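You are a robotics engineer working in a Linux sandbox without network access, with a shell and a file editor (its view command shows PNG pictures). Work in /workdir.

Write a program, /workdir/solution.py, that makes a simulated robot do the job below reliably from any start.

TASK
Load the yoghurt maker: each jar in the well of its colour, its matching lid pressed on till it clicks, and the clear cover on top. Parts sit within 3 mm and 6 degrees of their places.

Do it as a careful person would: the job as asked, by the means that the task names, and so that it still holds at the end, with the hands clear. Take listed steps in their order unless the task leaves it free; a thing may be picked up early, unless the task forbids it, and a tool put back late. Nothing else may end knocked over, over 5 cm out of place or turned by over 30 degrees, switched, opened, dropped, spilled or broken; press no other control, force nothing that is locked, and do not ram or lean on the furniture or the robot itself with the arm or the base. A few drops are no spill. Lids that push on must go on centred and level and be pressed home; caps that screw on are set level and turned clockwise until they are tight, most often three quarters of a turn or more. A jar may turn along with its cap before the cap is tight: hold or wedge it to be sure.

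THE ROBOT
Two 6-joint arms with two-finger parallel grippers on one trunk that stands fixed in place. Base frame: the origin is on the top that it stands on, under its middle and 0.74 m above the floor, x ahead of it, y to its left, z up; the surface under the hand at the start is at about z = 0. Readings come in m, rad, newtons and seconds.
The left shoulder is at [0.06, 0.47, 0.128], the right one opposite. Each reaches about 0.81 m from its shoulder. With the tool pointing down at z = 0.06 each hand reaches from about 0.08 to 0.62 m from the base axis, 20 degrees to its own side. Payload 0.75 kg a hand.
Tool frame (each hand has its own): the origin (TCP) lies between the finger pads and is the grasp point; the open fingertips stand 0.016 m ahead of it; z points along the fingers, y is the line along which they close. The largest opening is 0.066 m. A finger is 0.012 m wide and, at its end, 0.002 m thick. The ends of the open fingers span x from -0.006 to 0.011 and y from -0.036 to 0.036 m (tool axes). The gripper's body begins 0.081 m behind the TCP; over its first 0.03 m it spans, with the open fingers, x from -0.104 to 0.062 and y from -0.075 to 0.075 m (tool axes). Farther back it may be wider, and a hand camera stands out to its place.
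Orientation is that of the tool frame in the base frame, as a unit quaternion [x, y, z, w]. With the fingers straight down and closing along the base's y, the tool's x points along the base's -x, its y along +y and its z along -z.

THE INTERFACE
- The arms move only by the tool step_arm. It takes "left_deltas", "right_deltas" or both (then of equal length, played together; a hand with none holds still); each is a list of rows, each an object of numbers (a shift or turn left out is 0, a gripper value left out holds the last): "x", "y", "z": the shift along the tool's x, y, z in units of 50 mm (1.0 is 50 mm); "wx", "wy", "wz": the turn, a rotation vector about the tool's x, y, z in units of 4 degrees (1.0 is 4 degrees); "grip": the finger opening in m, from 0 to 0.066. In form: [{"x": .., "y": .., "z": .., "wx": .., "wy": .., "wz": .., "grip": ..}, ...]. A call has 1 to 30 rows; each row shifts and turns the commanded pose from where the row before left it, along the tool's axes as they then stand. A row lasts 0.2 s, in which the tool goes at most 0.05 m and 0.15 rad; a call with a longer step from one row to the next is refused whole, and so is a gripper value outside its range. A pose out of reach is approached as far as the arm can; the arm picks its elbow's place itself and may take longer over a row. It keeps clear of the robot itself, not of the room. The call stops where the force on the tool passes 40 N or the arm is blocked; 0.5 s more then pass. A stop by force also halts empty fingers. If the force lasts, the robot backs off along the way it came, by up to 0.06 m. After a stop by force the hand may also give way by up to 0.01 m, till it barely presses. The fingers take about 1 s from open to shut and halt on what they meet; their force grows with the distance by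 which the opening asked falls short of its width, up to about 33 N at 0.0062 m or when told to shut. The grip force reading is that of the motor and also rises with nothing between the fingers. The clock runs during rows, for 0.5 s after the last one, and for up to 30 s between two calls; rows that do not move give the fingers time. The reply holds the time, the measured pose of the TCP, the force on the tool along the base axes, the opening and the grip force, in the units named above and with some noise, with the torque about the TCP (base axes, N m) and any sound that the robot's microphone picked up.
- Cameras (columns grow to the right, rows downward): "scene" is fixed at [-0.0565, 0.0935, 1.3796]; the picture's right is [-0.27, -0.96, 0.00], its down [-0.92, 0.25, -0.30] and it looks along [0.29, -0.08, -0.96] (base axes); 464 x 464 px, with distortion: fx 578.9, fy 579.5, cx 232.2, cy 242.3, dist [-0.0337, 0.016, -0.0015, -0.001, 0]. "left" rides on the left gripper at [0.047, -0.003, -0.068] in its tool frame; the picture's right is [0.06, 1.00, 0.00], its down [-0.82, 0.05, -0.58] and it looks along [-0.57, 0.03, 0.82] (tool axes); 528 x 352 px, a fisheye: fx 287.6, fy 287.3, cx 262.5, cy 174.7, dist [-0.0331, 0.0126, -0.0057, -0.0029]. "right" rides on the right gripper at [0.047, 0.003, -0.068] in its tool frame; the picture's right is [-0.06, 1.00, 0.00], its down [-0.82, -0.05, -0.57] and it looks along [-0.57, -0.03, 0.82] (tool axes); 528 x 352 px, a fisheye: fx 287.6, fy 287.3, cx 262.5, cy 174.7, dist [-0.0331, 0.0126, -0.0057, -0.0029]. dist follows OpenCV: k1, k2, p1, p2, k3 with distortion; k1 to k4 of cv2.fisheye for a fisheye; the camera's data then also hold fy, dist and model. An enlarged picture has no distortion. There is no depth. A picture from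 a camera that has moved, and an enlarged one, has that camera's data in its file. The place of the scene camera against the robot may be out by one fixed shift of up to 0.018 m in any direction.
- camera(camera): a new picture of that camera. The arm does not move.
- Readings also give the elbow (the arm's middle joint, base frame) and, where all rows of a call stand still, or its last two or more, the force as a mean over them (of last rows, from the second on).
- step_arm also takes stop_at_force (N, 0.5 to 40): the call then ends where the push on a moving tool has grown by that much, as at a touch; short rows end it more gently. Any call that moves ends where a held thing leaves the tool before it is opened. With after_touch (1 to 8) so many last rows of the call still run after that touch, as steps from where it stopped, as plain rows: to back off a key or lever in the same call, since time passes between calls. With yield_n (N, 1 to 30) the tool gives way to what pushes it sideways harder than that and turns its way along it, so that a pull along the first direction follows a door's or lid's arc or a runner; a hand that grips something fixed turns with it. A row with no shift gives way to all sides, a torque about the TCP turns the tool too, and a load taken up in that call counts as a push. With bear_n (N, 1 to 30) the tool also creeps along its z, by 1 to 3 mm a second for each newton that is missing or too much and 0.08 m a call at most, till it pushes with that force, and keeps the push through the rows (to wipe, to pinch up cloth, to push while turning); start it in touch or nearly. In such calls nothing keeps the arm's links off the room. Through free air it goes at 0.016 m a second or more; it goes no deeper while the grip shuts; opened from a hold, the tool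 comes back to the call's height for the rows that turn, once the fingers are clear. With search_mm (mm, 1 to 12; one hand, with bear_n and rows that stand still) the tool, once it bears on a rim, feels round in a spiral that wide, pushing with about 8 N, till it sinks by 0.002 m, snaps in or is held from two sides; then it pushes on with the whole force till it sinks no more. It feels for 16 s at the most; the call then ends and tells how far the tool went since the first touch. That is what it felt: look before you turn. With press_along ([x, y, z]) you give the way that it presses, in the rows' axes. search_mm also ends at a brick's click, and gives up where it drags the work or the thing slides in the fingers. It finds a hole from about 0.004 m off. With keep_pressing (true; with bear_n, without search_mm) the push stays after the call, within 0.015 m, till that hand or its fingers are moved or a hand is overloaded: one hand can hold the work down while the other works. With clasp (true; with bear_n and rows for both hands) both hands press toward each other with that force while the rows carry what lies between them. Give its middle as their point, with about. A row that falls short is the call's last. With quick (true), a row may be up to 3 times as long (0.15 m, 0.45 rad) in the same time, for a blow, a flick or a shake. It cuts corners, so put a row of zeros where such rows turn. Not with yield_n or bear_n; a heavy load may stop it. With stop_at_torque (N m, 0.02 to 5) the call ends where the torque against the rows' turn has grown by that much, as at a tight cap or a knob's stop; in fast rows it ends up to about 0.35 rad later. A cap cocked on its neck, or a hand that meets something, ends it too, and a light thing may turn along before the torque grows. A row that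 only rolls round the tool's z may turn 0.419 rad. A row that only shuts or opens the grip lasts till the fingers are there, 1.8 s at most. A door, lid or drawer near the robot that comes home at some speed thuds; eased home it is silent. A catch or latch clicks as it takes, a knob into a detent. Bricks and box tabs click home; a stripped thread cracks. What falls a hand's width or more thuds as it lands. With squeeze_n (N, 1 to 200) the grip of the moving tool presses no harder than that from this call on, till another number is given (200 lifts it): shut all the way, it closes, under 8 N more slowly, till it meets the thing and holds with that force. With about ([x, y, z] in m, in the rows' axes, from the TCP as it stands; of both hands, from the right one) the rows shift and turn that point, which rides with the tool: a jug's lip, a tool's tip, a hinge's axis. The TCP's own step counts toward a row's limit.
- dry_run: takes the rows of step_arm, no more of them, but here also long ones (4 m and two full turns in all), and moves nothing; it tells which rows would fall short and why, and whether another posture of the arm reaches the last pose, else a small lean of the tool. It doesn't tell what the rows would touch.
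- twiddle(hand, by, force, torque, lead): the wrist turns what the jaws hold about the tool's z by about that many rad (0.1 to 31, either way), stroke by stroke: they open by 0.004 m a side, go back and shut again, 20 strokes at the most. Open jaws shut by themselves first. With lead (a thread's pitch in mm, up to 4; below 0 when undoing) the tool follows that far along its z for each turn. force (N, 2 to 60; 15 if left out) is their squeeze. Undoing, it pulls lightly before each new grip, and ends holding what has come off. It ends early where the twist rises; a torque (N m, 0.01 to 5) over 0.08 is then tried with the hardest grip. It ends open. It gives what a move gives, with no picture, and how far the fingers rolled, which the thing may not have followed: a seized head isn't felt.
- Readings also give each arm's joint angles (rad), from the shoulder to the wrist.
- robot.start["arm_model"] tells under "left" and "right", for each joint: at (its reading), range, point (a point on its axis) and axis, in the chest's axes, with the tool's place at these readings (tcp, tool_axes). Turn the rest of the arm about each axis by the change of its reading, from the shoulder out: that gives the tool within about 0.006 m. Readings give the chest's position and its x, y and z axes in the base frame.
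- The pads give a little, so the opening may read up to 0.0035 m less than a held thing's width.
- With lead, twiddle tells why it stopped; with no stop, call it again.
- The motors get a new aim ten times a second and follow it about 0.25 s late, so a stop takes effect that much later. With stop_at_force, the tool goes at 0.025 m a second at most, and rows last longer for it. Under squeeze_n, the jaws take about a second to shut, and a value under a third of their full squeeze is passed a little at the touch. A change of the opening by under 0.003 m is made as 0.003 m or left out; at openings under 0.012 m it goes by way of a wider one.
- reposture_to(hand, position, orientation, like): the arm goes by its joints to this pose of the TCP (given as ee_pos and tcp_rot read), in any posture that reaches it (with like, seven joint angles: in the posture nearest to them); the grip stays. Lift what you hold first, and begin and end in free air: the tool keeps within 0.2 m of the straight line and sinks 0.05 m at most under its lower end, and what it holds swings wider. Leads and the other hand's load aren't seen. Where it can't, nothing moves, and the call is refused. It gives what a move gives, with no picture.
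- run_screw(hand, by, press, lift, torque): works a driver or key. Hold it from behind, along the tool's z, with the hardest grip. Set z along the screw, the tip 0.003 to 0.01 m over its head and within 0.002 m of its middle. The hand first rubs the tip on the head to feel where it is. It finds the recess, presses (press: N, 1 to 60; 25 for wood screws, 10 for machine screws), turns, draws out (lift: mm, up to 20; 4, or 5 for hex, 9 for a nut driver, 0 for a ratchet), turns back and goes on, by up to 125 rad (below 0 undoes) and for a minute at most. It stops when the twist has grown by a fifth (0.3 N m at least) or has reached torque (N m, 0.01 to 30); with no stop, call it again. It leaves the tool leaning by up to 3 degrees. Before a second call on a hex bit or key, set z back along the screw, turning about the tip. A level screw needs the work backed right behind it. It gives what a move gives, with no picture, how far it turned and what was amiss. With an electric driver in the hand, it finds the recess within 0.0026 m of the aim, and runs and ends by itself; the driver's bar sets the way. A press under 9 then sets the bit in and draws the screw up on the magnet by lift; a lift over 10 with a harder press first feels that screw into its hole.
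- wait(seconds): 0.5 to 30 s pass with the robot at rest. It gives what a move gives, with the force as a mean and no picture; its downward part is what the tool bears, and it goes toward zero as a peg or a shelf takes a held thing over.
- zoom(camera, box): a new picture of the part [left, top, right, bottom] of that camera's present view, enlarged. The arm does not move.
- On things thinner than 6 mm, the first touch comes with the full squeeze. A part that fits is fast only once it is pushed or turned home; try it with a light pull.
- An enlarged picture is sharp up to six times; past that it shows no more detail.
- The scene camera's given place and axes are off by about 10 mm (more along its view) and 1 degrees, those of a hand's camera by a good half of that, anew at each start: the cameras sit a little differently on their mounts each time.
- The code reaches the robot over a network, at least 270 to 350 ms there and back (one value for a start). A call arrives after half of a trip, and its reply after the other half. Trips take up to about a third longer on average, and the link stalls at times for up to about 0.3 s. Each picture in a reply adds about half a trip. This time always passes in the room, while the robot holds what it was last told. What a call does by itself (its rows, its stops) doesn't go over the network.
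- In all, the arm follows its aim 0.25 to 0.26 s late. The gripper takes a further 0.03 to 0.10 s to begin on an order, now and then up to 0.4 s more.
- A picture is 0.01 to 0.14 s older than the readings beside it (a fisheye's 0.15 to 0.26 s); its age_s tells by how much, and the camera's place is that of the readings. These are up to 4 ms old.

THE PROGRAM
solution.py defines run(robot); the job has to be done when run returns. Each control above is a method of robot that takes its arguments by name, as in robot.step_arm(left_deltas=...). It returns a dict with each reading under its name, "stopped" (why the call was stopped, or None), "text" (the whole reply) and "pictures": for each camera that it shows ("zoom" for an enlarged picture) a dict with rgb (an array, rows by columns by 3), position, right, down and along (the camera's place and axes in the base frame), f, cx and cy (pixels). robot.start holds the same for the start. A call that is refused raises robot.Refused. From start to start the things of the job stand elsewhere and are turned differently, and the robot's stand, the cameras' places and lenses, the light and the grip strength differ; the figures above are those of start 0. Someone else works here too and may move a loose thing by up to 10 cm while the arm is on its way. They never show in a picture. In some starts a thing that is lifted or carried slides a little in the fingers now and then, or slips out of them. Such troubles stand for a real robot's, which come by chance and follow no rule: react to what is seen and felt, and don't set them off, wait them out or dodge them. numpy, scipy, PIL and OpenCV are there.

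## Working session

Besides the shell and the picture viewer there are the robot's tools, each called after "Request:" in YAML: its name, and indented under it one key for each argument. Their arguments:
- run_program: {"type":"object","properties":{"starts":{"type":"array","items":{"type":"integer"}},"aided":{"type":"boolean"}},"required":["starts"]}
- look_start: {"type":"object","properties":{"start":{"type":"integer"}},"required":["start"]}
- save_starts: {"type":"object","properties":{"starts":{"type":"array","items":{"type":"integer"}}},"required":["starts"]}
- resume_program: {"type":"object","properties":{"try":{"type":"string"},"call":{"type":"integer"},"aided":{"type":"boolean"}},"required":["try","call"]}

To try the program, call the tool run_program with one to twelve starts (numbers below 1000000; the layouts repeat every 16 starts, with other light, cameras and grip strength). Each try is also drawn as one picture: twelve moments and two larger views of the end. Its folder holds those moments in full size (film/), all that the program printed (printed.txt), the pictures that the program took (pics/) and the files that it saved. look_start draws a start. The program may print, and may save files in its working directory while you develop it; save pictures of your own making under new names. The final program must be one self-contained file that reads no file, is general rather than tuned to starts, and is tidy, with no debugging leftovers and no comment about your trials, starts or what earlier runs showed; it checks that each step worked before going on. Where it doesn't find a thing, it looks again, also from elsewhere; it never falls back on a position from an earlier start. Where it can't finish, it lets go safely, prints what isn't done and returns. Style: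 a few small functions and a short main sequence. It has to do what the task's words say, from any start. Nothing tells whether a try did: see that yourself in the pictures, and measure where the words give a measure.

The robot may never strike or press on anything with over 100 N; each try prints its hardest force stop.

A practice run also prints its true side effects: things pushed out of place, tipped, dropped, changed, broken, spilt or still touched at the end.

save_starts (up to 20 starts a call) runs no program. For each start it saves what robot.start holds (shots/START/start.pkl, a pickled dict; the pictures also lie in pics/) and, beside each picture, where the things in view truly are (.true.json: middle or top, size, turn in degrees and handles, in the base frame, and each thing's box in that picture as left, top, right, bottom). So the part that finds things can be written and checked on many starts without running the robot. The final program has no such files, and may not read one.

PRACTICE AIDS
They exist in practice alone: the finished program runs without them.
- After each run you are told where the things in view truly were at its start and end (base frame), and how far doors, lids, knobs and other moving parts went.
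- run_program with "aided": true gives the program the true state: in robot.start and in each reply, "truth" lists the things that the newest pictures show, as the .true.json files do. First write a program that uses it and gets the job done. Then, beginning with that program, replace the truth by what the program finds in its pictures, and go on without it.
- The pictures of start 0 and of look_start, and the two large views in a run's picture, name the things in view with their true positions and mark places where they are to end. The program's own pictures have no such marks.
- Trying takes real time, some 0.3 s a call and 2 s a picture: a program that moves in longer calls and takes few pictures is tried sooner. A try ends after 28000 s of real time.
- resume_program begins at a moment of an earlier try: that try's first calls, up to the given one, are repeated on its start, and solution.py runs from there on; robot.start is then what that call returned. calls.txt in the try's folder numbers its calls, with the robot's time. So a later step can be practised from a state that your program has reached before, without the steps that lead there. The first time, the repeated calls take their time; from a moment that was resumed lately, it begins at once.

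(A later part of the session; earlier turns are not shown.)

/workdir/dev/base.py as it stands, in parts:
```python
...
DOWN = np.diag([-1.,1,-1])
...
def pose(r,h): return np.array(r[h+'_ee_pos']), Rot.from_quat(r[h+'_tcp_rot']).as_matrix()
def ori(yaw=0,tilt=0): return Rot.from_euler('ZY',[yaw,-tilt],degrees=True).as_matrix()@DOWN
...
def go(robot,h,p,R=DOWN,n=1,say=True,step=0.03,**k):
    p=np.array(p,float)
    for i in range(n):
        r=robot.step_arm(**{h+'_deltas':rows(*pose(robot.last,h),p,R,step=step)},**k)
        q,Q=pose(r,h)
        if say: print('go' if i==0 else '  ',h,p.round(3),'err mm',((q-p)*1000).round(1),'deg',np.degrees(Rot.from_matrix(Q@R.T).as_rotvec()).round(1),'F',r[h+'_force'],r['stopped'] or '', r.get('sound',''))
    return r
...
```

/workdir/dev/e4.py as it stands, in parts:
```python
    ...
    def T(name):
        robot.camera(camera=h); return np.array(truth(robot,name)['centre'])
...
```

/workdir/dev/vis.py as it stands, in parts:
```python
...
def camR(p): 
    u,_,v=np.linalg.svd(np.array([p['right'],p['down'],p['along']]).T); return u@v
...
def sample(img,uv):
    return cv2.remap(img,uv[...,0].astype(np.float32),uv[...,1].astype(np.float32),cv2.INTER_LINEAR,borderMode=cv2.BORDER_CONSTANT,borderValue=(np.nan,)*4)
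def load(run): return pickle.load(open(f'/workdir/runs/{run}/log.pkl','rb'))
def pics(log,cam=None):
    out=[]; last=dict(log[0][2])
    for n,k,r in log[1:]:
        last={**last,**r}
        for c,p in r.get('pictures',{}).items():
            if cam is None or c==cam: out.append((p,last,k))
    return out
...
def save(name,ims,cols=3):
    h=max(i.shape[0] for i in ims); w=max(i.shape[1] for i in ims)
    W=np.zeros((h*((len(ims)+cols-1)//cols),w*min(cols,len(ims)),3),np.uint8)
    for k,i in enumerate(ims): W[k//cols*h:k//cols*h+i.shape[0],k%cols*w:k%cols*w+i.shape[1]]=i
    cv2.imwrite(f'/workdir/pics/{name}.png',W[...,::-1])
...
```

View /workdir/pics/m.png

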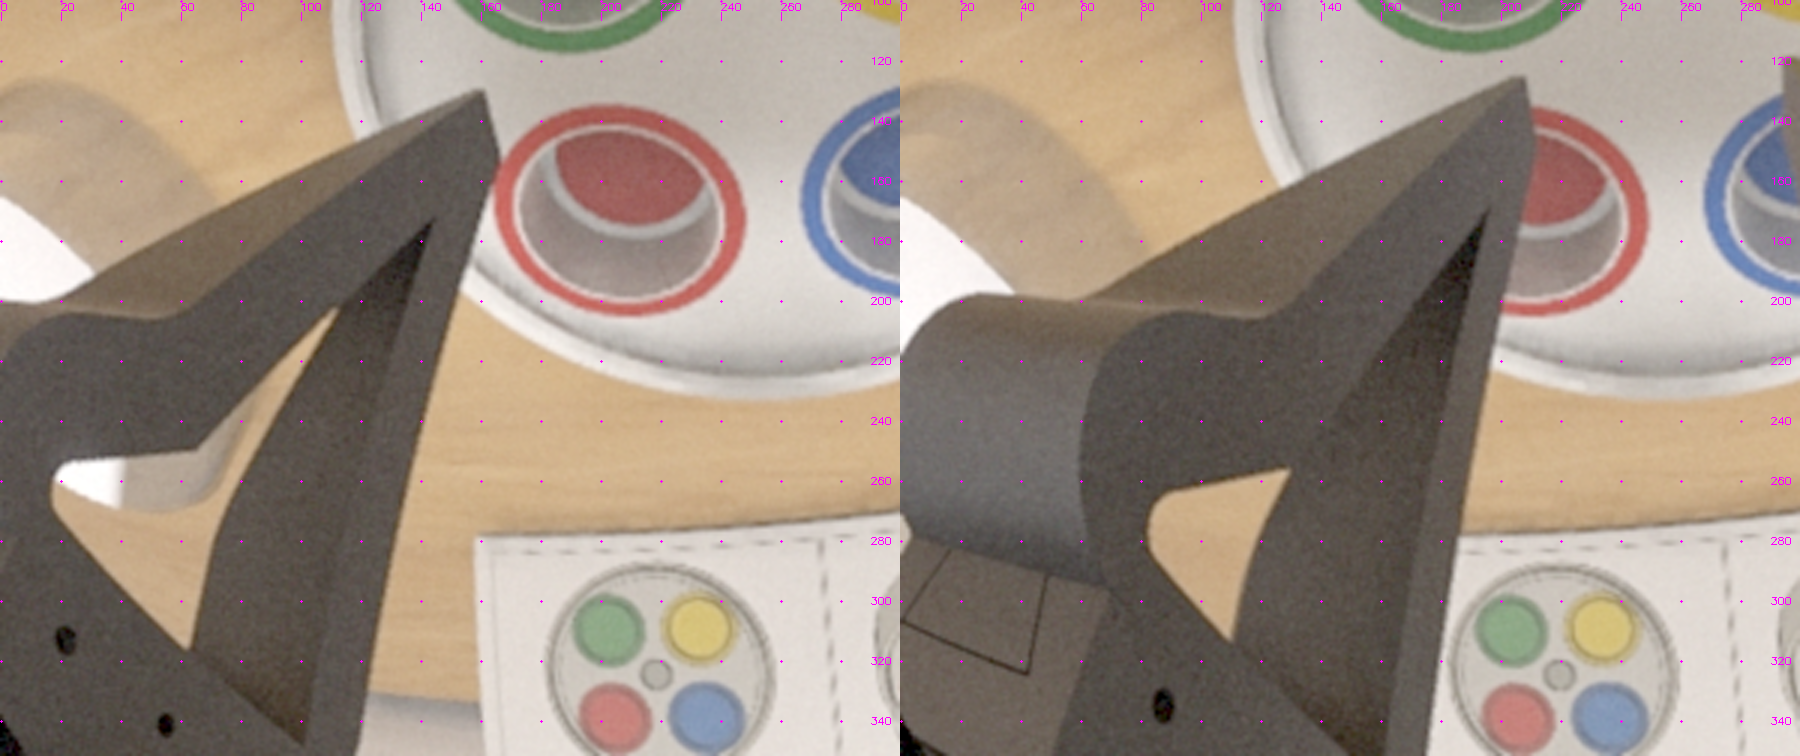

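```bash
cd /workdir/dev; cat >> vis.py <<'EOF'
def unproj(p,uv):
    uv=np.array(uv,float); x=(uv[...,0]-p['cx'])/p['f']; y=(uv[...,1]-p['cy'])/p.get('fy',p['f'])
    if p.get('model')=='fisheye':
        d=p['dist']; rd=np.hypot(x,y)+1e-12; t=rd.copy()
        for _ in range(8): t=rd/(1+d[0]*t**2+d[1]*t**4+d[2]*t**6+d[3]*t**8)
        x,y=x*np.tan(t)/rd,y*np.tan(t)/rd
    v=np.stack([x,y,np.ones_like(x)],-1); return v/np.linalg.norm(v,axis=-1,keepdims=True)
def mount(p,r,h):
    Rt=Rot.from_quat(r[h+'_tcp_rot']).as_matrix(); return Rt.T@camR(p), Rt.T@(p['position']-r[h+'_ee_pos'])
EOF
python3 - <<'EOF'
from vis import *
P=pics(load('004_start0'),'right'); p,r,_=P[26]; Rm,tm=mount(p,r,'right'); print(tm)
for n,a,b in [('A',(161,129.7),(207.7,125.3)),('A2',(157.5,130),(204,125.5)),('B',(166.5,153),(211.5,147.5)),('E',(57,206),(126,206)),('D',(21,199),(62,200)),('H',(143.5,173),(196,168)),('h',(55,341),(87.5,335))]:
    u,v=Rm@unproj(p,a),Rm@unproj(p,b); s,res,*_=np.linalg.lstsq(np.array([u,-v]).T,np.array([0,-.018,0]),rcond=None)
    print(n,((tm+u*s[0])*1000).round(1),np.sqrt(res)*1000)
for a in [(161,129.7),(166.5,153),(140,232),(119,350),(57,206)]:
    u=Rm@unproj(p,a); print(a,((tm+u*(-.033-tm[1])/u[1])*1000).round(1))
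for i in range(0,56,7):
    d=pickle.load(open(f'../shots/{i}/start.pkl','rb'))
    for h in('left','right'):
        R,t=mount(d['pictures'][h],d,h); print(i,h,(t*1000).round(1),R[:,2].round(3),d['pictures'][h]['f'],d['pictures'][h]['cx'],end=' | ')
    print()
# apex of both fingers over all starts
rows=[]
for i in range(56):
    d=pickle.load(open(f'../shots/{i}/start.pkl','rb'))
    for h in('left','right'):
        rows.append(d['pictures'][h]['rgb'][90:190,120:400])
save('m',rows[:60],6)
EOF
```

```text
[ 0.04647649  0.00307502 -0.06895375]
A [  4.8 -36.8  22.5] [0.01958895]
A2 [  5.  -38.1  22.1] [0.03187609]
B [ -4.9 -36.7  21.8] [0.82806146]
E [ 16.5 -41.2 -33.8] [0.05931693]
D [ 11.9 -66.  -25.6] [0.35934071]
H [ -0.3 -37.9   2. ] [0.57818301]
h [-31.6 -71.5 -48.8] [6.25791969]
(161, 129.7) [  8.8 -33.   13.7]
(166.5, 153) [ -0.2 -33.   13.4]
(140, 232) [ -4.9 -33.  -19.8]
(119, 350) [-12.3 -33.  -51.3]
(57, 206) [ 22.  -33.  -40.3]
0 left [ 47.7  -2.7 -69.4] [-0.574  0.035  0.818] 287.6 262.5 | 0 right [ 46.9   3.  -68.8] [-0.573 -0.035  0.819] 287.6 262.5 | 
7 left [ 46.7  -2.3 -69.4] [-0.574  0.033  0.818] 287.6 262.5 | 7 right [ 47.3   2.5 -69.1] [-0.573 -0.034  0.819] 287.6 262.5 | 
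14 left [ 46.5  -2.7 -69.4] [-0.573  0.035  0.819] 287.6 262.5 | 14 right [ 47.1   3.  -68.9] [-0.573 -0.033  0.819] 287.6 262.5 | 
21 left [ 47.2  -3.2 -69.5] [-0.574  0.036  0.818] 287.6 262.5 | 21 right [ 46.7   3.3 -69.2] [-0.574 -0.035  0.818] 287.6 262.5 | 
28 left [ 47.   -3.3 -69.3] [-0.573  0.033  0.819] 287.6 262.5 | 28 right [ 46.8   3.3 -69.1] [-0.573 -0.035  0.819] 287.6 262.5 | 
35 left [ 46.8  -3.2 -69.5] [-0.575  0.035  0.818] 287.6 262.5 | 35 right [ 47.4   3.4 -69.1] [-0.575 -0.036  0.817] 287.6 262.5 | 
42 left [ 46.5  -3.1 -69.8] [-0.574  0.035  0.818] 287.6 262.5 | 42 right [ 47.4   3.3 -69.2] [-0.574 -0.035  0.818] 287.6 262.5 | 
49 left [ 47.5  -2.9 -69.4] [-0.573  0.036  0.819] 287.6 262.5 | 49 right [ 43.5   2.9 -64.8] [-0.573 -0.033  0.819] 287.6 262.5 | 
```

View /workdir/pics/m.png

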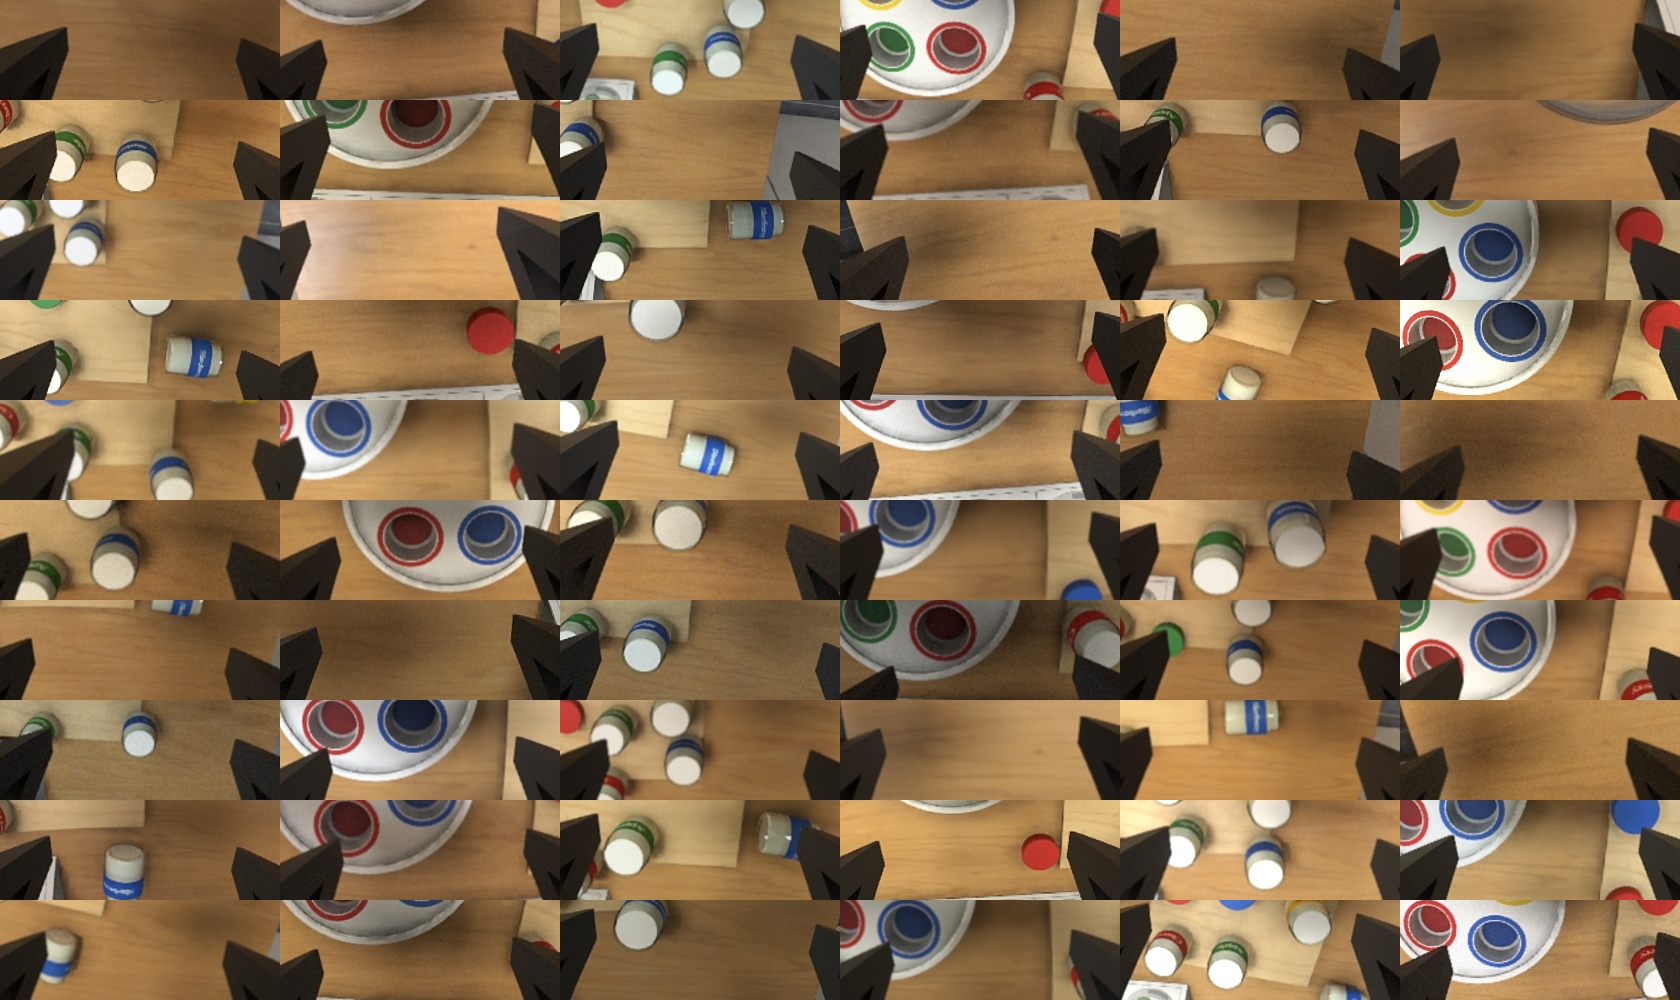

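```bash
cd /workdir
cat > dev/e5.py <<'EOF'
def main(robot):
    T={}
    def shot(h):
        robot.camera(camera=h)
        for t in robot.last['truth']: T[t['name']]=t
    def both(pl,pr):
        a=[(*pose(robot.last,h),np.array(p),DOWN) for h,p in (('left',pl),('right',pr))]
        rs=[rows(*x,step=.045) for x in a]; n=max(map(len,rs))
        robot.step_arm(left_deltas=rs[0]+[{}]*(n-len(rs[0])),right_deltas=rs[1]+[{}]*(n-len(rs[1])))
    both(*[[*robot.last[h+'_ee_pos'][:2],.3] for h in ('left','right')])
    for x in (.38,.24,.10):
        both((x,.23,.3),(x,-.23,.3)); shot('left'); shot('right')
    both((.25,.3,.25),(.25,-.35,.25))
    for n,t in list(T.items()):
        if 'jar' in n or 'cover' in n:
            h='right' if 'cover' in n else 'left'
            c=np.array(t['centre']); d=c[:2]-(.06,.47 if h=='left' else -.47); r=np.hypot(*d); yaw=np.degrees(np.arctan2(d[1],d[0]))
            tilt=float(np.clip((r-.52)*280,0,25)); R=ori(yaw,tilt); top=t['foot_top_z'][1]
            u=np.array([*d/r,0])
            go(robot,h,(c[0],c[1],.18)-.03*u,R,say=False,step=.045)
            go(robot,h,(c[0],c[1],max(top+.06,.11))-.03*u,R,say=False); shot(h)
            go(robot,h,(c[0],c[1],top+.035),R,say=False); shot(h)
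            go(robot,h,(c[0],c[1],.17)-.03*u,R,say=False)
EOF
cat dev/base.py dev/e5.py > solution.py
```

```text
(no output)
```

Request:
run_program:
  starts: [17,18,21,25,28,29,30,43,46,47,49,51]
  aided: true

```text
start 17: the program ran to its end; ended at 76 s after 65 calls; force stops 0; side effects: none; picture: runs/009_start17/film.png
truly, at the start (base frame, m): yoghurt maker middle [0.366, -0.123, 0.025], turned 1.0 degrees; cherry yoghurt jar middle [0.475, 0.024, 0.036], turned -168.0 degrees; blueberry yoghurt jar middle [0.428, 0.258, 0.046], turned -90.0 degrees; lemon yoghurt jar middle [0.355, 0.274, 0.046], turned -77.0 degrees; apple yoghurt jar middle [0.462, 0.187, 0.046], turned -167.0 degrees; clear cover middle [0.27, -0.405, 0.041], turned -157.0 degrees; red jar lid middle [0.355, 0.103, 0.018], turned -57.0 degrees; blue jar lid middle [0.224, 0.124, 0.018], turned 8.0 degrees; yellow jar lid middle [0.206, 0.268, 0.015], turned 20.0 degrees; green jar lid middle [0.3, 0.186, 0.018], turned -86.0 degrees; yoghurt board middle [0.345, 0.175, 0.005], turned -90.0 degrees; yoghurt leaflet middle [0.615, -0.085, 0.133], turned -90.0 degrees; light switch rocker middle [0.735, 0.4, 0.353], turned to -7.0 degrees (shut -7.0, open 7.0)
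truly, at the end (base frame, m): yoghurt maker middle [0.366, -0.123, 0.025], turned 1.0 degrees; cherry yoghurt jar middle [0.475, 0.024, 0.036], turned -168.0 degrees; blueberry yoghurt jar middle [0.428, 0.258, 0.046], turned -90.0 degrees; lemon yoghurt jar middle [0.355, 0.274, 0.046], turned -77.0 degrees; apple yoghurt jar middle [0.462, 0.187, 0.046], turned -167.0 degrees; clear cover middle [0.31, -0.472, 0.041], turned -158.0 degrees; red jar lid middle [0.355, 0.103, 0.018], turned -57.0 degrees; blue jar lid middle [0.224, 0.124, 0.018], turned 8.0 degrees; yellow jar lid middle [0.206, 0.268, 0.015], turned 20.0 degrees; green jar lid middle [0.3, 0.186, 0.018], turned -86.0 degrees; yoghurt board middle [0.345, 0.175, 0.005], turned -90.0 degrees; yoghurt leaflet middle [0.615, -0.085, 0.133], turned -90.0 degrees
truly, parts that move: light switch rocker turns from -7 (shut) to 7 (open) degrees: -7 at the start, -7 to -7 on the way, -7 at the end

start 18: the program ran to its end; ended at 78 s after 65 calls; force stops 0; side effects: none; picture: runs/009_start18/film.png
truly, at the start (base frame, m): yoghurt maker middle [0.187, -0.111, 0.025], turned -9.0 degrees; cherry yoghurt jar middle [0.217, 0.079, 0.046], turned 150.0 degrees; blueberry yoghurt jar middle [0.337, 0.366, 0.025], turned -5.0 degrees; lemon yoghurt jar middle [0.222, 0.301, 0.046], turned 89.0 degrees; apple yoghurt jar middle [0.322, 0.076, 0.046], turned 139.0 degrees; clear cover middle [0.249, -0.382, 0.041], turned 165.0 degrees; red jar lid middle [0.239, 0.19, 0.018], turned -129.0 degrees; blue jar lid middle [0.118, 0.106, 0.018], turned 65.0 degrees; yellow jar lid middle [0.119, 0.302, 0.015], turned -154.0 degrees; green jar lid middle [0.154, 0.188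, 0.018], turned 89.0 degrees; yoghurt board middle [0.237, 0.186, 0.005], turned -91.0 degrees; light switch rocker middle [0.635, 0.4, 0.353], turned to -7.0 degrees (shut -7.0, open 7.0); yoghurt leaflet middle [0.51, -0.138, 0.133], turned -88.0 degrees
truly, at the end (base frame, m): yoghurt maker middle [0.187, -0.111, 0.025], turned -9.0 degrees; cherry yoghurt jar middle [0.217, 0.079, 0.046], turned 150.0 degrees; blueberry yoghurt jar middle [0.337, 0.366, 0.025], turned -5.0 degrees; lemon yoghurt jar middle [0.222, 0.301, 0.046], turned 89.0 degrees; apple yoghurt jar middle [0.322, 0.076, 0.046], turned 139.0 degrees; clear cover middle [0.228, -0.33, 0.041], turned 166.0 degrees; red jar lid middle [0.239, 0.19, 0.018], turned -129.0 degrees; blue jar lid middle [0.118, 0.106, 0.018], turned 65.0 degrees; yellow jar lid middle [0.119, 0.302, 0.015], turned -154.0 degrees; green jar lid middle [0.154, 0.188, 0.018], turned 89.0 degrees; yoghurt board middle [0.237, 0.186, 0.005], turned -91.0 degrees; yoghurt leaflet middle [0.51, -0.138, 0.133], turned -88.0 degrees
truly, parts that move: light switch rocker turns from -7 (shut) to 7 (open) degrees: -7 at the start, -7 to -7 on the way, -7 at the end

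start 21: the program ran to its end; ended at 73 s after 65 calls; force stops 0; side effects: none; picture: runs/009_start21/film.png
truly, at the start (base frame, m): yoghurt maker middle [0.292, -0.085, 0.025], turned -93.0 degrees; cherry yoghurt jar middle [0.503, 0.055, 0.04], turned 71.0 degrees; blueberry yoghurt jar middle [0.433, 0.299, 0.046], turned -144.0 degrees; lemon yoghurt jar middle [0.345, 0.258, 0.046], turned -90.0 degrees; apple yoghurt jar middle [0.443, 0.143, 0.046], turned -96.0 degrees; clear cover middle [0.348, -0.413, 0.041], turned 41.0 degrees; red jar lid middle [0.341, 0.192, 0.018], turned 88.0 degrees; blue jar lid middle [0.243, 0.087, 0.018], turned 31.0 degrees; yellow jar lid middle [0.259, 0.286, 0.018], turned -10.0 degrees; green jar lid middle [0.269, 0.167, 0.018], turned -103.0 degrees; yoghurt board middle [0.345, 0.175, 0.005], turned -90.0 degrees; yoghurt leaflet middle [0.616, -0.085, 0.133], turned -90.0 degrees
truly, at the end (base frame, m): yoghurt maker middle [0.292, -0.085, 0.025], turned -93.0 degrees; cherry yoghurt jar middle [0.503, 0.055, 0.04], turned 71.0 degrees; blueberry yoghurt jar middle [0.433, 0.299, 0.046], turned -144.0 degrees; lemon yoghurt jar middle [0.345, 0.258, 0.046], turned -90.0 degrees; apple yoghurt jar middle [0.443, 0.143, 0.046], turned -96.0 degrees; clear cover middle [0.348, -0.413, 0.041], turned 41.0 degrees; red jar lid middle [0.341, 0.192, 0.018], turned 88.0 degrees; blue jar lid middle [0.243, 0.087, 0.018], turned 31.0 degrees; yellow jar lid middle [0.259, 0.286, 0.018], turned -10.0 degrees; green jar lid middle [0.269, 0.167, 0.018], turned -103.0 degrees; yoghurt board middle [0.345, 0.175, 0.005], turned -90.0 degrees; yoghurt leaflet middle [0.616, -0.085,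 0.133], turned -90.0 degrees
truly, parts that move: light switch rocker turns from -7 (shut) to 7 (open) degrees: -7 at the start, -7 to -7 on the way, -7 at the end

start 25: the program ran to its end; ended at 72 s after 65 calls; force stops 0; side effects: none; picture: runs/009_start25/film.png
truly, at the start (base frame, m): yoghurt maker middle [0.256, -0.078, 0.025], turned 1.0 degrees; cherry yoghurt jar middle [0.465, 0.102, 0.046], turned 130.0 degrees; blueberry yoghurt jar middle [0.415, 0.356, 0.025], turned -4.0 degrees; lemon yoghurt jar middle [0.324, 0.293, 0.046], turned 3.0 degrees; apple yoghurt jar middle [0.428, 0.175, 0.046], turned -90.0 degrees; clear cover middle [0.276, -0.371, 0.041], turned 43.0 degrees; red jar lid middle [0.441, 0.021, 0.008], turned -77.0 degrees; blue jar lid middle [0.262, 0.092, 0.018], turned 90.0 degrees; yellow jar lid middle [0.232, 0.263, 0.018], turned -9.0 degrees; green jar lid middle [0.332, 0.166, 0.018], turned -16.0 degrees; yoghurt board middle [0.345, 0.175, 0.005], turned -90.0 degrees; yoghurt leaflet middle [0.615, -0.085, 0.133], turned -90.0 degrees; light switch rocker middle [0.735, 0.4, 0.353], turned to -7.0 degrees (shut -7.0, open 7.0)
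truly, at the end (base frame, m): yoghurt maker middle [0.256, -0.078, 0.025], turned 1.0 degrees; cherry yoghurt jar middle [0.465, 0.107, 0.046], turned 126.0 degrees; blueberry yoghurt jar middle [0.415, 0.356, 0.025], turned -4.0 degrees; lemon yoghurt jar middle [0.324, 0.293, 0.046], turned 4.0 degrees; apple yoghurt jar middle [0.428, 0.175, 0.046], turned -90.0 degrees; clear cover middle [0.276, -0.371, 0.041], turned 43.0 degrees; red jar lid middle [0.441, 0.021, 0.008], turned -77.0 degrees; blue jar lid middle [0.262, 0.092, 0.018], turned 90.0 degrees; yellow jar lid middle [0.232, 0.263, 0.018], turned -9.0 degrees; green jar lid middle [0.332, 0.166, 0.018], turned -16.0 degrees; yoghurt board middle [0.345, 0.175, 0.005], turned -90.0 degrees; yoghurt leaflet middle [0.615, -0.085, 0.133], turned -90.0 degrees
truly, parts that move: light switch rocker turns from -7 (shut) to 7 (open) degrees: -7 at the start, -7 to -7 on the way, -7 at the end

start 28: the program ran to its end; ended at 74 s after 65 calls; force stops 0; side effects: none; picture: runs/009_start28/film.png
truly, at the start (base frame, m): yoghurt maker middle [0.285, -0.122, 0.025], turned -107.0 degrees; cherry yoghurt jar middle [0.404, 0.095, 0.046], turned -104.0 degrees; blueberry yoghurt jar middle [0.468, 0.302, 0.046], turned 19.0 degrees; lemon yoghurt jar middle [0.347, 0.372, 0.025], turned 8.0 degrees; apple yoghurt jar middle [0.436, 0.182, 0.046], turned -87.0 degrees; clear cover middle [0.27, -0.392, 0.041], turned 53.0 degrees; red jar lid middle [0.224, 0.087, 0.016], turned 87.0 degrees; blue jar lid middle [0.363, 0.167, 0.018], turned 12.0 degrees; yellow jar lid middle [0.262, 0.313, 0.014], turned 174.0 degrees; green jar lid middle [0.254, 0.204, 0.018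], turned 26.0 degrees; yoghurt board middle [0.353, 0.178, 0.005], turned -87.0 degrees; yoghurt leaflet middle [0.6, -0.042, 0.133], turned -90.0 degrees; light switch rocker middle [0.735, 0.4, 0.353], turned to -7.0 degrees (shut -7.0, open 7.0)
truly, at the end (base frame, m): yoghurt maker middle [0.285, -0.122, 0.025], turned -107.0 degrees; cherry yoghurt jar middle [0.404, 0.095, 0.046], turned -104.0 degrees; blueberry yoghurt jar middle [0.468, 0.302, 0.046], turned 19.0 degrees; lemon yoghurt jar middle [0.347, 0.372, 0.025], turned 8.0 degrees; apple yoghurt jar middle [0.436, 0.182, 0.046], turned -87.0 degrees; clear cover middle [0.27, -0.392, 0.041], turned 53.0 degrees; red jar lid middle [0.224, 0.087, 0.016], turned 87.0 degrees; blue jar lid middle [0.363, 0.167, 0.018], turned 12.0 degrees; yellow jar lid middle [0.262, 0.313, 0.014], turned 174.0 degrees; green jar lid middle [0.254, 0.204, 0.018], turned 26.0 degrees; yoghurt board middle [0.353, 0.178, 0.005], turned -87.0 degrees
truly, parts that move: light switch rocker turns from -7 (shut) to 7 (open) degrees: -7 at the start, -7 to -7 on the way, -7 at the end

start 29: the program ran to its end; ended at 76 s after 65 calls; force stops 0; side effects: none; picture: runs/009_start29/film.png
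truly, at the start (base frame, m): yoghurt maker middle [0.333, -0.108, 0.025], turned -112.0 degrees; cherry yoghurt jar middle [0.43, 0.089, 0.046], turned -97.0 degrees; blueberry yoghurt jar middle [0.506, 0.35, 0.025], turned 170.0 degrees; lemon yoghurt jar middle [0.367, 0.264, 0.046], turned -97.0 degrees; apple yoghurt jar middle [0.44, 0.172, 0.046], turned -97.0 degrees; clear cover middle [0.331, -0.382, 0.041], turned 27.0 degrees; red jar lid middle [0.348, 0.099, 0.018], turned 83.0 degrees; blue jar lid middle [0.351, 0.175, 0.018], turned -87.0 degrees; yellow jar lid middle [0.257, 0.296, 0.018], turned 49.0 degrees; green jar lid middle [0.245, 0.121, 0.018], turned -103.0 degrees; yoghurt board middle [0.357, 0.181, 0.005], turned -97.0 degrees; yoghurt leaflet middle [0.616, -0.103, 0.133], turned -88.0 degrees
truly, at the end (base frame, m): yoghurt maker middle [0.333, -0.108, 0.025], turned -112.0 degrees; cherry yoghurt jar middle [0.43, 0.089, 0.046], turned -97.0 degrees; blueberry yoghurt jar middle [0.506, 0.35, 0.025], turned 170.0 degrees; lemon yoghurt jar middle [0.367, 0.264, 0.046], turned -97.0 degrees; apple yoghurt jar middle [0.44, 0.172, 0.046], turned -97.0 degrees; clear cover middle [0.331, -0.382, 0.041], turned 27.0 degrees; red jar lid middle [0.348, 0.099, 0.018], turned 83.0 degrees; blue jar lid middle [0.351, 0.175, 0.018], turned -87.0 degrees; yellow jar lid middle [0.257, 0.296, 0.018], turned 49.0 degrees; green jar lid middle [0.245, 0.121, 0.018], turned -103.0 degrees; yoghurt board middle [0.357, 0.181, 0.005], turned -97.0 degrees; yoghurt leaflet middle [0.616, -0.103, 0.133], turned -88.0 degrees
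truly, parts that move: light switch rocker turns from -7 (shut) to 7 (open) degrees: -7 at the start, -7 to -7 on the way, -7 at the end

start 30: the program ran to its end; ended at 74 s after 65 calls; force stops 0; side effects: none; picture: runs/009_start30/film.png
truly, at the start (base frame, m): yoghurt maker middle [0.217, -0.065, 0.025], turned -91.0 degrees; cherry yoghurt jar middle [0.261, 0.232, 0.046], turned -163.0 degrees; blueberry yoghurt jar middle [0.437, 0.31, 0.025], turned -87.0 degrees; lemon yoghurt jar middle [0.304, 0.333, 0.046], turned 98.0 degrees; apple yoghurt jar middle [0.353, 0.223, 0.046], turned 57.0 degrees; clear cover middle [0.233, -0.315, 0.041], turned 175.0 degrees; red jar lid middle [0.272, 0.119, 0.018], turned 26.0 degrees; blue jar lid middle [0.115, 0.115, 0.015], turned 165.0 degrees; yellow jar lid middle [0.217, 0.355, 0.017], turned -124.0 degrees; green jar lid middle [0.182, 0.2, 0.018], turned 109.0 degrees; yoghurt board middle [0.245, 0.225, 0.005], turned -90.0 degrees; light switch rocker middle [0.635, 0.45, 0.353], turned to -7.0 degrees (shut -7.0, open 7.0); yoghurt leaflet middle [0.499, -0.056, 0.133], turned -87.0 degrees
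truly, at the end (base frame, m): yoghurt maker middle [0.217, -0.065, 0.025], turned -91.0 degrees; cherry yoghurt jar middle [0.261, 0.232, 0.046], turned -163.0 degrees; blueberry yoghurt jar middle [0.437, 0.31, 0.025], turned -87.0 degrees; lemon yoghurt jar middle [0.304, 0.333, 0.046], turned 98.0 degrees; apple yoghurt jar middle [0.353, 0.223, 0.046], turned 57.0 degrees; clear cover middle [0.233, -0.315, 0.041], turned 175.0 degrees; red jar lid middle [0.272, 0.119, 0.018], turned 26.0 degrees; blue jar lid middle [0.115, 0.115, 0.015], turned 165.0 degrees; yellow jar lid middle [0.217, 0.355, 0.017], turned -124.0 degrees; green jar lid middle [0.182, 0.2, 0.018], turned 109.0 degrees; yoghurt board middle [0.245, 0.225, 0.005], turned -90.0 degrees; yoghurt leaflet middle [0.499, -0.056, 0.133], turned -87.0 degrees
truly, parts that move: light switch rocker turns from -7 (shut) to 7 (open) degrees: -7 at the start, -7 to -7 on the way, -7 at the end

start 43: the program ran to its end; ended at 76 s after 65 calls; force stops 0; side effects: none; picture: runs/009_start43/film.png
truly, at the start (base frame, m): yoghurt maker middle [0.312, -0.101, 0.025], turned -83.0 degrees; cherry yoghurt jar middle [0.439, 0.064, 0.046], turned -153.0 degrees; blueberry yoghurt jar middle [0.536, 0.234, 0.025], turned -102.0 degrees; lemon yoghurt jar middle [0.35, 0.296, 0.046], turned 159.0 degrees; apple yoghurt jar middle [0.416, 0.175, 0.046], turned -97.0 degrees; clear cover middle [0.258, -0.373, 0.041], turned -64.0 degrees; red jar lid middle [0.348, 0.097, 0.018], turned -109.0 degrees; blue jar lid middle [0.241, 0.113, 0.018], turned 83.0 degrees; yellow jar lid middle [0.213, 0.279, 0.016], turned 105.0 degrees; green jar lid middle [0.34, 0.215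, 0.018], turned 134.0 degrees; yoghurt leaflet middle [0.603, -0.126, 0.133], turned -95.0 degrees; yoghurt board middle [0.334, 0.185, 0.005], turned -97.0 degrees
truly, at the end (base frame, m): yoghurt maker middle [0.312, -0.101, 0.025], turned -83.0 degrees; cherry yoghurt jar middle [0.439, 0.064, 0.046], turned -153.0 degrees; blueberry yoghurt jar middle [0.536, 0.234, 0.025], turned -102.0 degrees; lemon yoghurt jar middle [0.35, 0.296, 0.046], turned 159.0 degrees; apple yoghurt jar middle [0.416, 0.175, 0.046], turned -97.0 degrees; clear cover middle [0.258, -0.373, 0.041], turned -64.0 degrees; red jar lid middle [0.348, 0.097, 0.018], turned -109.0 degrees; blue jar lid middle [0.241, 0.113, 0.018], turned 83.0 degrees; yellow jar lid middle [0.213, 0.279, 0.016], turned 105.0 degrees; green jar lid middle [0.34, 0.215, 0.018], turned 134.0 degrees; yoghurt board middle [0.334, 0.185, 0.005], turned -97.0 degrees
truly, parts that move: light switch rocker turns from -7 (shut) to 7 (open) degrees: -7 at the start, -7 to -7 on the way, -7 at the end

start 46: the program ran to its end; ended at 78 s after 65 calls; force stops 0; side effects: none; picture: runs/009_start46/film.png
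truly, at the start (base frame, m): yoghurt maker middle [0.217, -0.065, 0.025], turned -91.0 degrees; cherry yoghurt jar middle [0.261, 0.232, 0.046], turned -163.0 degrees; blueberry yoghurt jar middle [0.437, 0.31, 0.025], turned -87.0 degrees; lemon yoghurt jar middle [0.304, 0.333, 0.046], turned 98.0 degrees; apple yoghurt jar middle [0.353, 0.223, 0.046], turned 57.0 degrees; clear cover middle [0.233, -0.315, 0.041], turned 175.0 degrees; red jar lid middle [0.272, 0.119, 0.018], turned 26.0 degrees; blue jar lid middle [0.115, 0.115, 0.015], turned 165.0 degrees; yellow jar lid middle [0.217, 0.355, 0.017], turned -124.0 degrees; green jar lid middle [0.182, 0.2, 0.018], turned 109.0 degrees; yoghurt board middle [0.245, 0.225, 0.005], turned -90.0 degrees; light switch rocker middle [0.635, 0.45, 0.353], turned to -7.0 degrees (shut -7.0, open 7.0); yoghurt leaflet middle [0.499, -0.056, 0.133], turned -87.0 degrees
truly, at the end (base frame, m): yoghurt maker middle [0.217, -0.065, 0.025], turned -91.0 degrees; cherry yoghurt jar middle [0.261, 0.232, 0.046], turned -163.0 degrees; blueberry yoghurt jar middle [0.437, 0.31, 0.025], turned -87.0 degrees; lemon yoghurt jar middle [0.304, 0.333, 0.046], turned 98.0 degrees; apple yoghurt jar middle [0.353, 0.223, 0.046], turned 57.0 degrees; clear cover middle [0.233, -0.315, 0.041], turned 175.0 degrees; red jar lid middle [0.272, 0.119, 0.018], turned 26.0 degrees; blue jar lid middle [0.115, 0.115, 0.015], turned 165.0 degrees; yellow jar lid middle [0.217, 0.355, 0.017], turned -124.0 degrees; green jar lid middle [0.182, 0.2, 0.018], turned 109.0 degrees; yoghurt board middle [0.245, 0.225, 0.005], turned -90.0 degrees; yoghurt leaflet middle [0.499, -0.056, 0.133], turned -87.0 degrees
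truly, parts that move: light switch rocker turns from -7 (shut) to 7 (open) degrees: -7 at the start, -7 to -7 on the way, -7 at the end

start 47: the program ran to its end; ended at 71 s after 65 calls; force stops 0; side effects: none; picture: runs/009_start47/film.png
truly, at the start (base frame, m): yoghurt maker middle [0.325, 0.015, 0.025], turned -90.0 degrees; cherry yoghurt jar middle [0.442, 0.198, 0.046], turned -88.0 degrees; blueberry yoghurt jar middle [0.421, 0.403, 0.046], turned -34.0 degrees; lemon yoghurt jar middle [0.346, 0.381, 0.046], turned -169.0 degrees; apple yoghurt jar middle [0.456, 0.311, 0.046], turned -79.0 degrees; clear cover middle [0.247, -0.26, 0.041], turned 42.0 degrees; red jar lid middle [0.366, 0.177, 0.018], turned 37.0 degrees; blue jar lid middle [0.245, 0.16, 0.016], turned -12.0 degrees; yellow jar lid middle [0.221, 0.357, 0.016], turned -68.0 degrees; green jar lid middle [0.308, 0.274, 0.018], turned 111.0 degrees; yoghurt board middle [0.356, 0.279, 0.005], turned -88.0 degrees; yoghurt leaflet middle [0.598, -0.095, 0.133], turned -95.0 degrees
truly, at the end (base frame, m): yoghurt maker middle [0.325, 0.015, 0.025], turned -90.0 degrees; cherry yoghurt jar middle [0.442, 0.198, 0.046], turned -88.0 degrees; blueberry yoghurt jar middle [0.421, 0.403, 0.046], turned -34.0 degrees; lemon yoghurt jar middle [0.346, 0.381, 0.046], turned -169.0 degrees; apple yoghurt jar middle [0.456, 0.311, 0.046], turned -79.0 degrees; clear cover middle [0.247, -0.26, 0.041], turned 42.0 degrees; red jar lid middle [0.366, 0.177, 0.018], turned 37.0 degrees; blue jar lid middle [0.245, 0.16, 0.016], turned -12.0 degrees; yellow jar lid middle [0.221, 0.357, 0.016], turned -68.0 degrees; green jar lid middle [0.308, 0.274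, 0.018], turned 111.0 degrees; yoghurt board middle [0.356, 0.279, 0.005], turned -88.0 degrees; yoghurt leaflet middle [0.598, -0.095, 0.133], turned -95.0 degrees
truly, parts that move: light switch rocker turns from -7 (shut) to 7 (open) degrees: -7 at the start, -7 to -7 on the way, -7 at the end

start 49: the program ran to its end; ended at 77 s after 65 calls; force stops 0; side effects: none; picture: runs/009_start49/film.png
truly, at the start (base frame, m): yoghurt maker middle [0.366, -0.123, 0.025], turned 1.0 degrees; cherry yoghurt jar middle [0.475, 0.024, 0.036], turned -168.0 degrees; blueberry yoghurt jar middle [0.428, 0.258, 0.046], turned -90.0 degrees; lemon yoghurt jar middle [0.355, 0.274, 0.046], turned -77.0 degrees; apple yoghurt jar middle [0.462, 0.187, 0.046], turned -167.0 degrees; clear cover middle [0.27, -0.405, 0.041], turned -157.0 degrees; red jar lid middle [0.355, 0.103, 0.018], turned -57.0 degrees; blue jar lid middle [0.224, 0.124, 0.018], turned 9.0 degrees; yellow jar lid middle [0.206, 0.268, 0.015], turned 20.0 degrees; green jar lid middle [0.3, 0.186, 0.018], turned -86.0 degrees; yoghurt board middle [0.345, 0.175, 0.005], turned -90.0 degrees; yoghurt leaflet middle [0.615, -0.085, 0.133], turned -90.0 degrees; light switch rocker middle [0.735, 0.4, 0.353], turned to -7.0 degrees (shut -7.0, open 7.0)
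truly, at the end (base frame, m): yoghurt maker middle [0.366, -0.123, 0.025], turned 1.0 degrees; cherry yoghurt jar middle [0.475, 0.024, 0.036], turned -168.0 degrees; blueberry yoghurt jar middle [0.428, 0.258, 0.046], turned -90.0 degrees; lemon yoghurt jar middle [0.355, 0.274, 0.046], turned -77.0 degrees; apple yoghurt jar middle [0.462, 0.187, 0.046], turned -167.0 degrees; clear cover middle [0.27, -0.405, 0.041], turned -157.0 degrees; red jar lid middle [0.355, 0.103, 0.018], turned -57.0 degrees; blue jar lid middle [0.224, 0.124, 0.018], turned 9.0 degrees; yellow jar lid middle [0.206, 0.268, 0.015], turned 20.0 degrees; green jar lid middle [0.3, 0.186, 0.018], turned -86.0 degrees; yoghurt board middle [0.345, 0.175, 0.005], turned -90.0 degrees; yoghurt leaflet middle [0.615, -0.085, 0.133], turned -90.0 degrees
truly, parts that move: light switch rocker turns from -7 (shut) to 7 (open) degrees: -7 at the start, -7 to -7 on the way, -7 at the end

start 51: the program ran to its end; ended at 77 s after 65 calls; force stops 0; side effects: none; picture: runs/009_start51/film.png
truly, at the start (base frame, m): yoghurt maker middle [0.353, -0.105, 0.025], turned -17.0 degrees; cherry yoghurt jar middle [0.404, 0.07, 0.046], turned 26.0 degrees; blueberry yoghurt jar middle [0.455, 0.253, 0.046], turned -63.0 degrees; lemon yoghurt jar middle [0.345, 0.258, 0.046], turned -90.0 degrees; apple yoghurt jar middle [0.451, 0.165, 0.046], turned 17.0 degrees; clear cover middle [0.309, -0.372, 0.041], turned 32.0 degrees; red jar lid middle [0.347, 0.18, 0.018], turned -2.0 degrees; blue jar lid middle [0.3, 0.106, 0.018], turned -177.0 degrees; yellow jar lid middle [0.211, 0.305, 0.013], turned 157.0 degrees; green jar lid middle [0.233, 0.18, 0.018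], turned -88.0 degrees; yoghurt leaflet middle [0.609, -0.089, 0.133], turned -92.0 degrees; yoghurt board middle [0.345, 0.175, 0.005], turned -90.0 degrees
truly, at the end (base frame, m): yoghurt maker middle [0.353, -0.105, 0.025], turned -17.0 degrees; cherry yoghurt jar middle [0.404, 0.07, 0.046], turned 26.0 degrees; blueberry yoghurt jar middle [0.455, 0.253, 0.046], turned -63.0 degrees; lemon yoghurt jar middle [0.345, 0.258, 0.046], turned -90.0 degrees; apple yoghurt jar middle [0.451, 0.165, 0.046], turned 17.0 degrees; clear cover middle [0.309, -0.372, 0.041], turned 32.0 degrees; red jar lid middle [0.347, 0.18, 0.018], turned -2.0 degrees; blue jar lid middle [0.3, 0.106, 0.018], turned -177.0 degrees; yellow jar lid middle [0.211, 0.305, 0.013], turned 157.0 degrees; green jar lid middle [0.233, 0.18, 0.018], turned -88.0 degrees; yoghurt board middle [0.345, 0.175, 0.005], turned -90.0 degrees; yoghurt leaflet middle [0.609, -0.089, 0.133], turned -92.0 degrees
truly, parts that move: light switch rocker turns from -7 (shut) to 7 (open) degrees: -7 at the start, -7 to -7 on the way, -7 at the end
```

```bash
cd /workdir
cd dev; python3 - <<'EOF'
from vis import *
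import glob
lid=[];cov=[];jar=[]
for run in sorted(glob.glob('../runs/009_*')):
    P=pics(load(run.split('/')[-1]))[6:]
    for p,r,k in P:
        T=[t for t in r['truth'] if 'jar' in t['name'] or 'cover' in t['name']]
        h=k['camera']; t=min(T,key=lambda t:np.linalg.norm(np.array(t['centre'][:2])-r[h+'_ee_pos'][:2]))
        if 'cover' in t['name']: cov.append(cv2.resize(p['rgb'][:260,60:470],None,fx=.75,fy=.75,interpolation=cv2.INTER_AREA))
        else: (lid if 'lid' in t['name'] else jar).append((t['tilt'],p['rgb'][:160,185:345]))
import random; random.seed(1)
L=[x for t,x in lid if t][:24]+random.sample([x for t,x in lid if not t],24)+random.sample([x for t,x in jar if not t],18)+[x for t,x in jar if t][:6]
save('m',L,12); save('m2',cov[:18],6)
EOF
```

```text
(no output)
```

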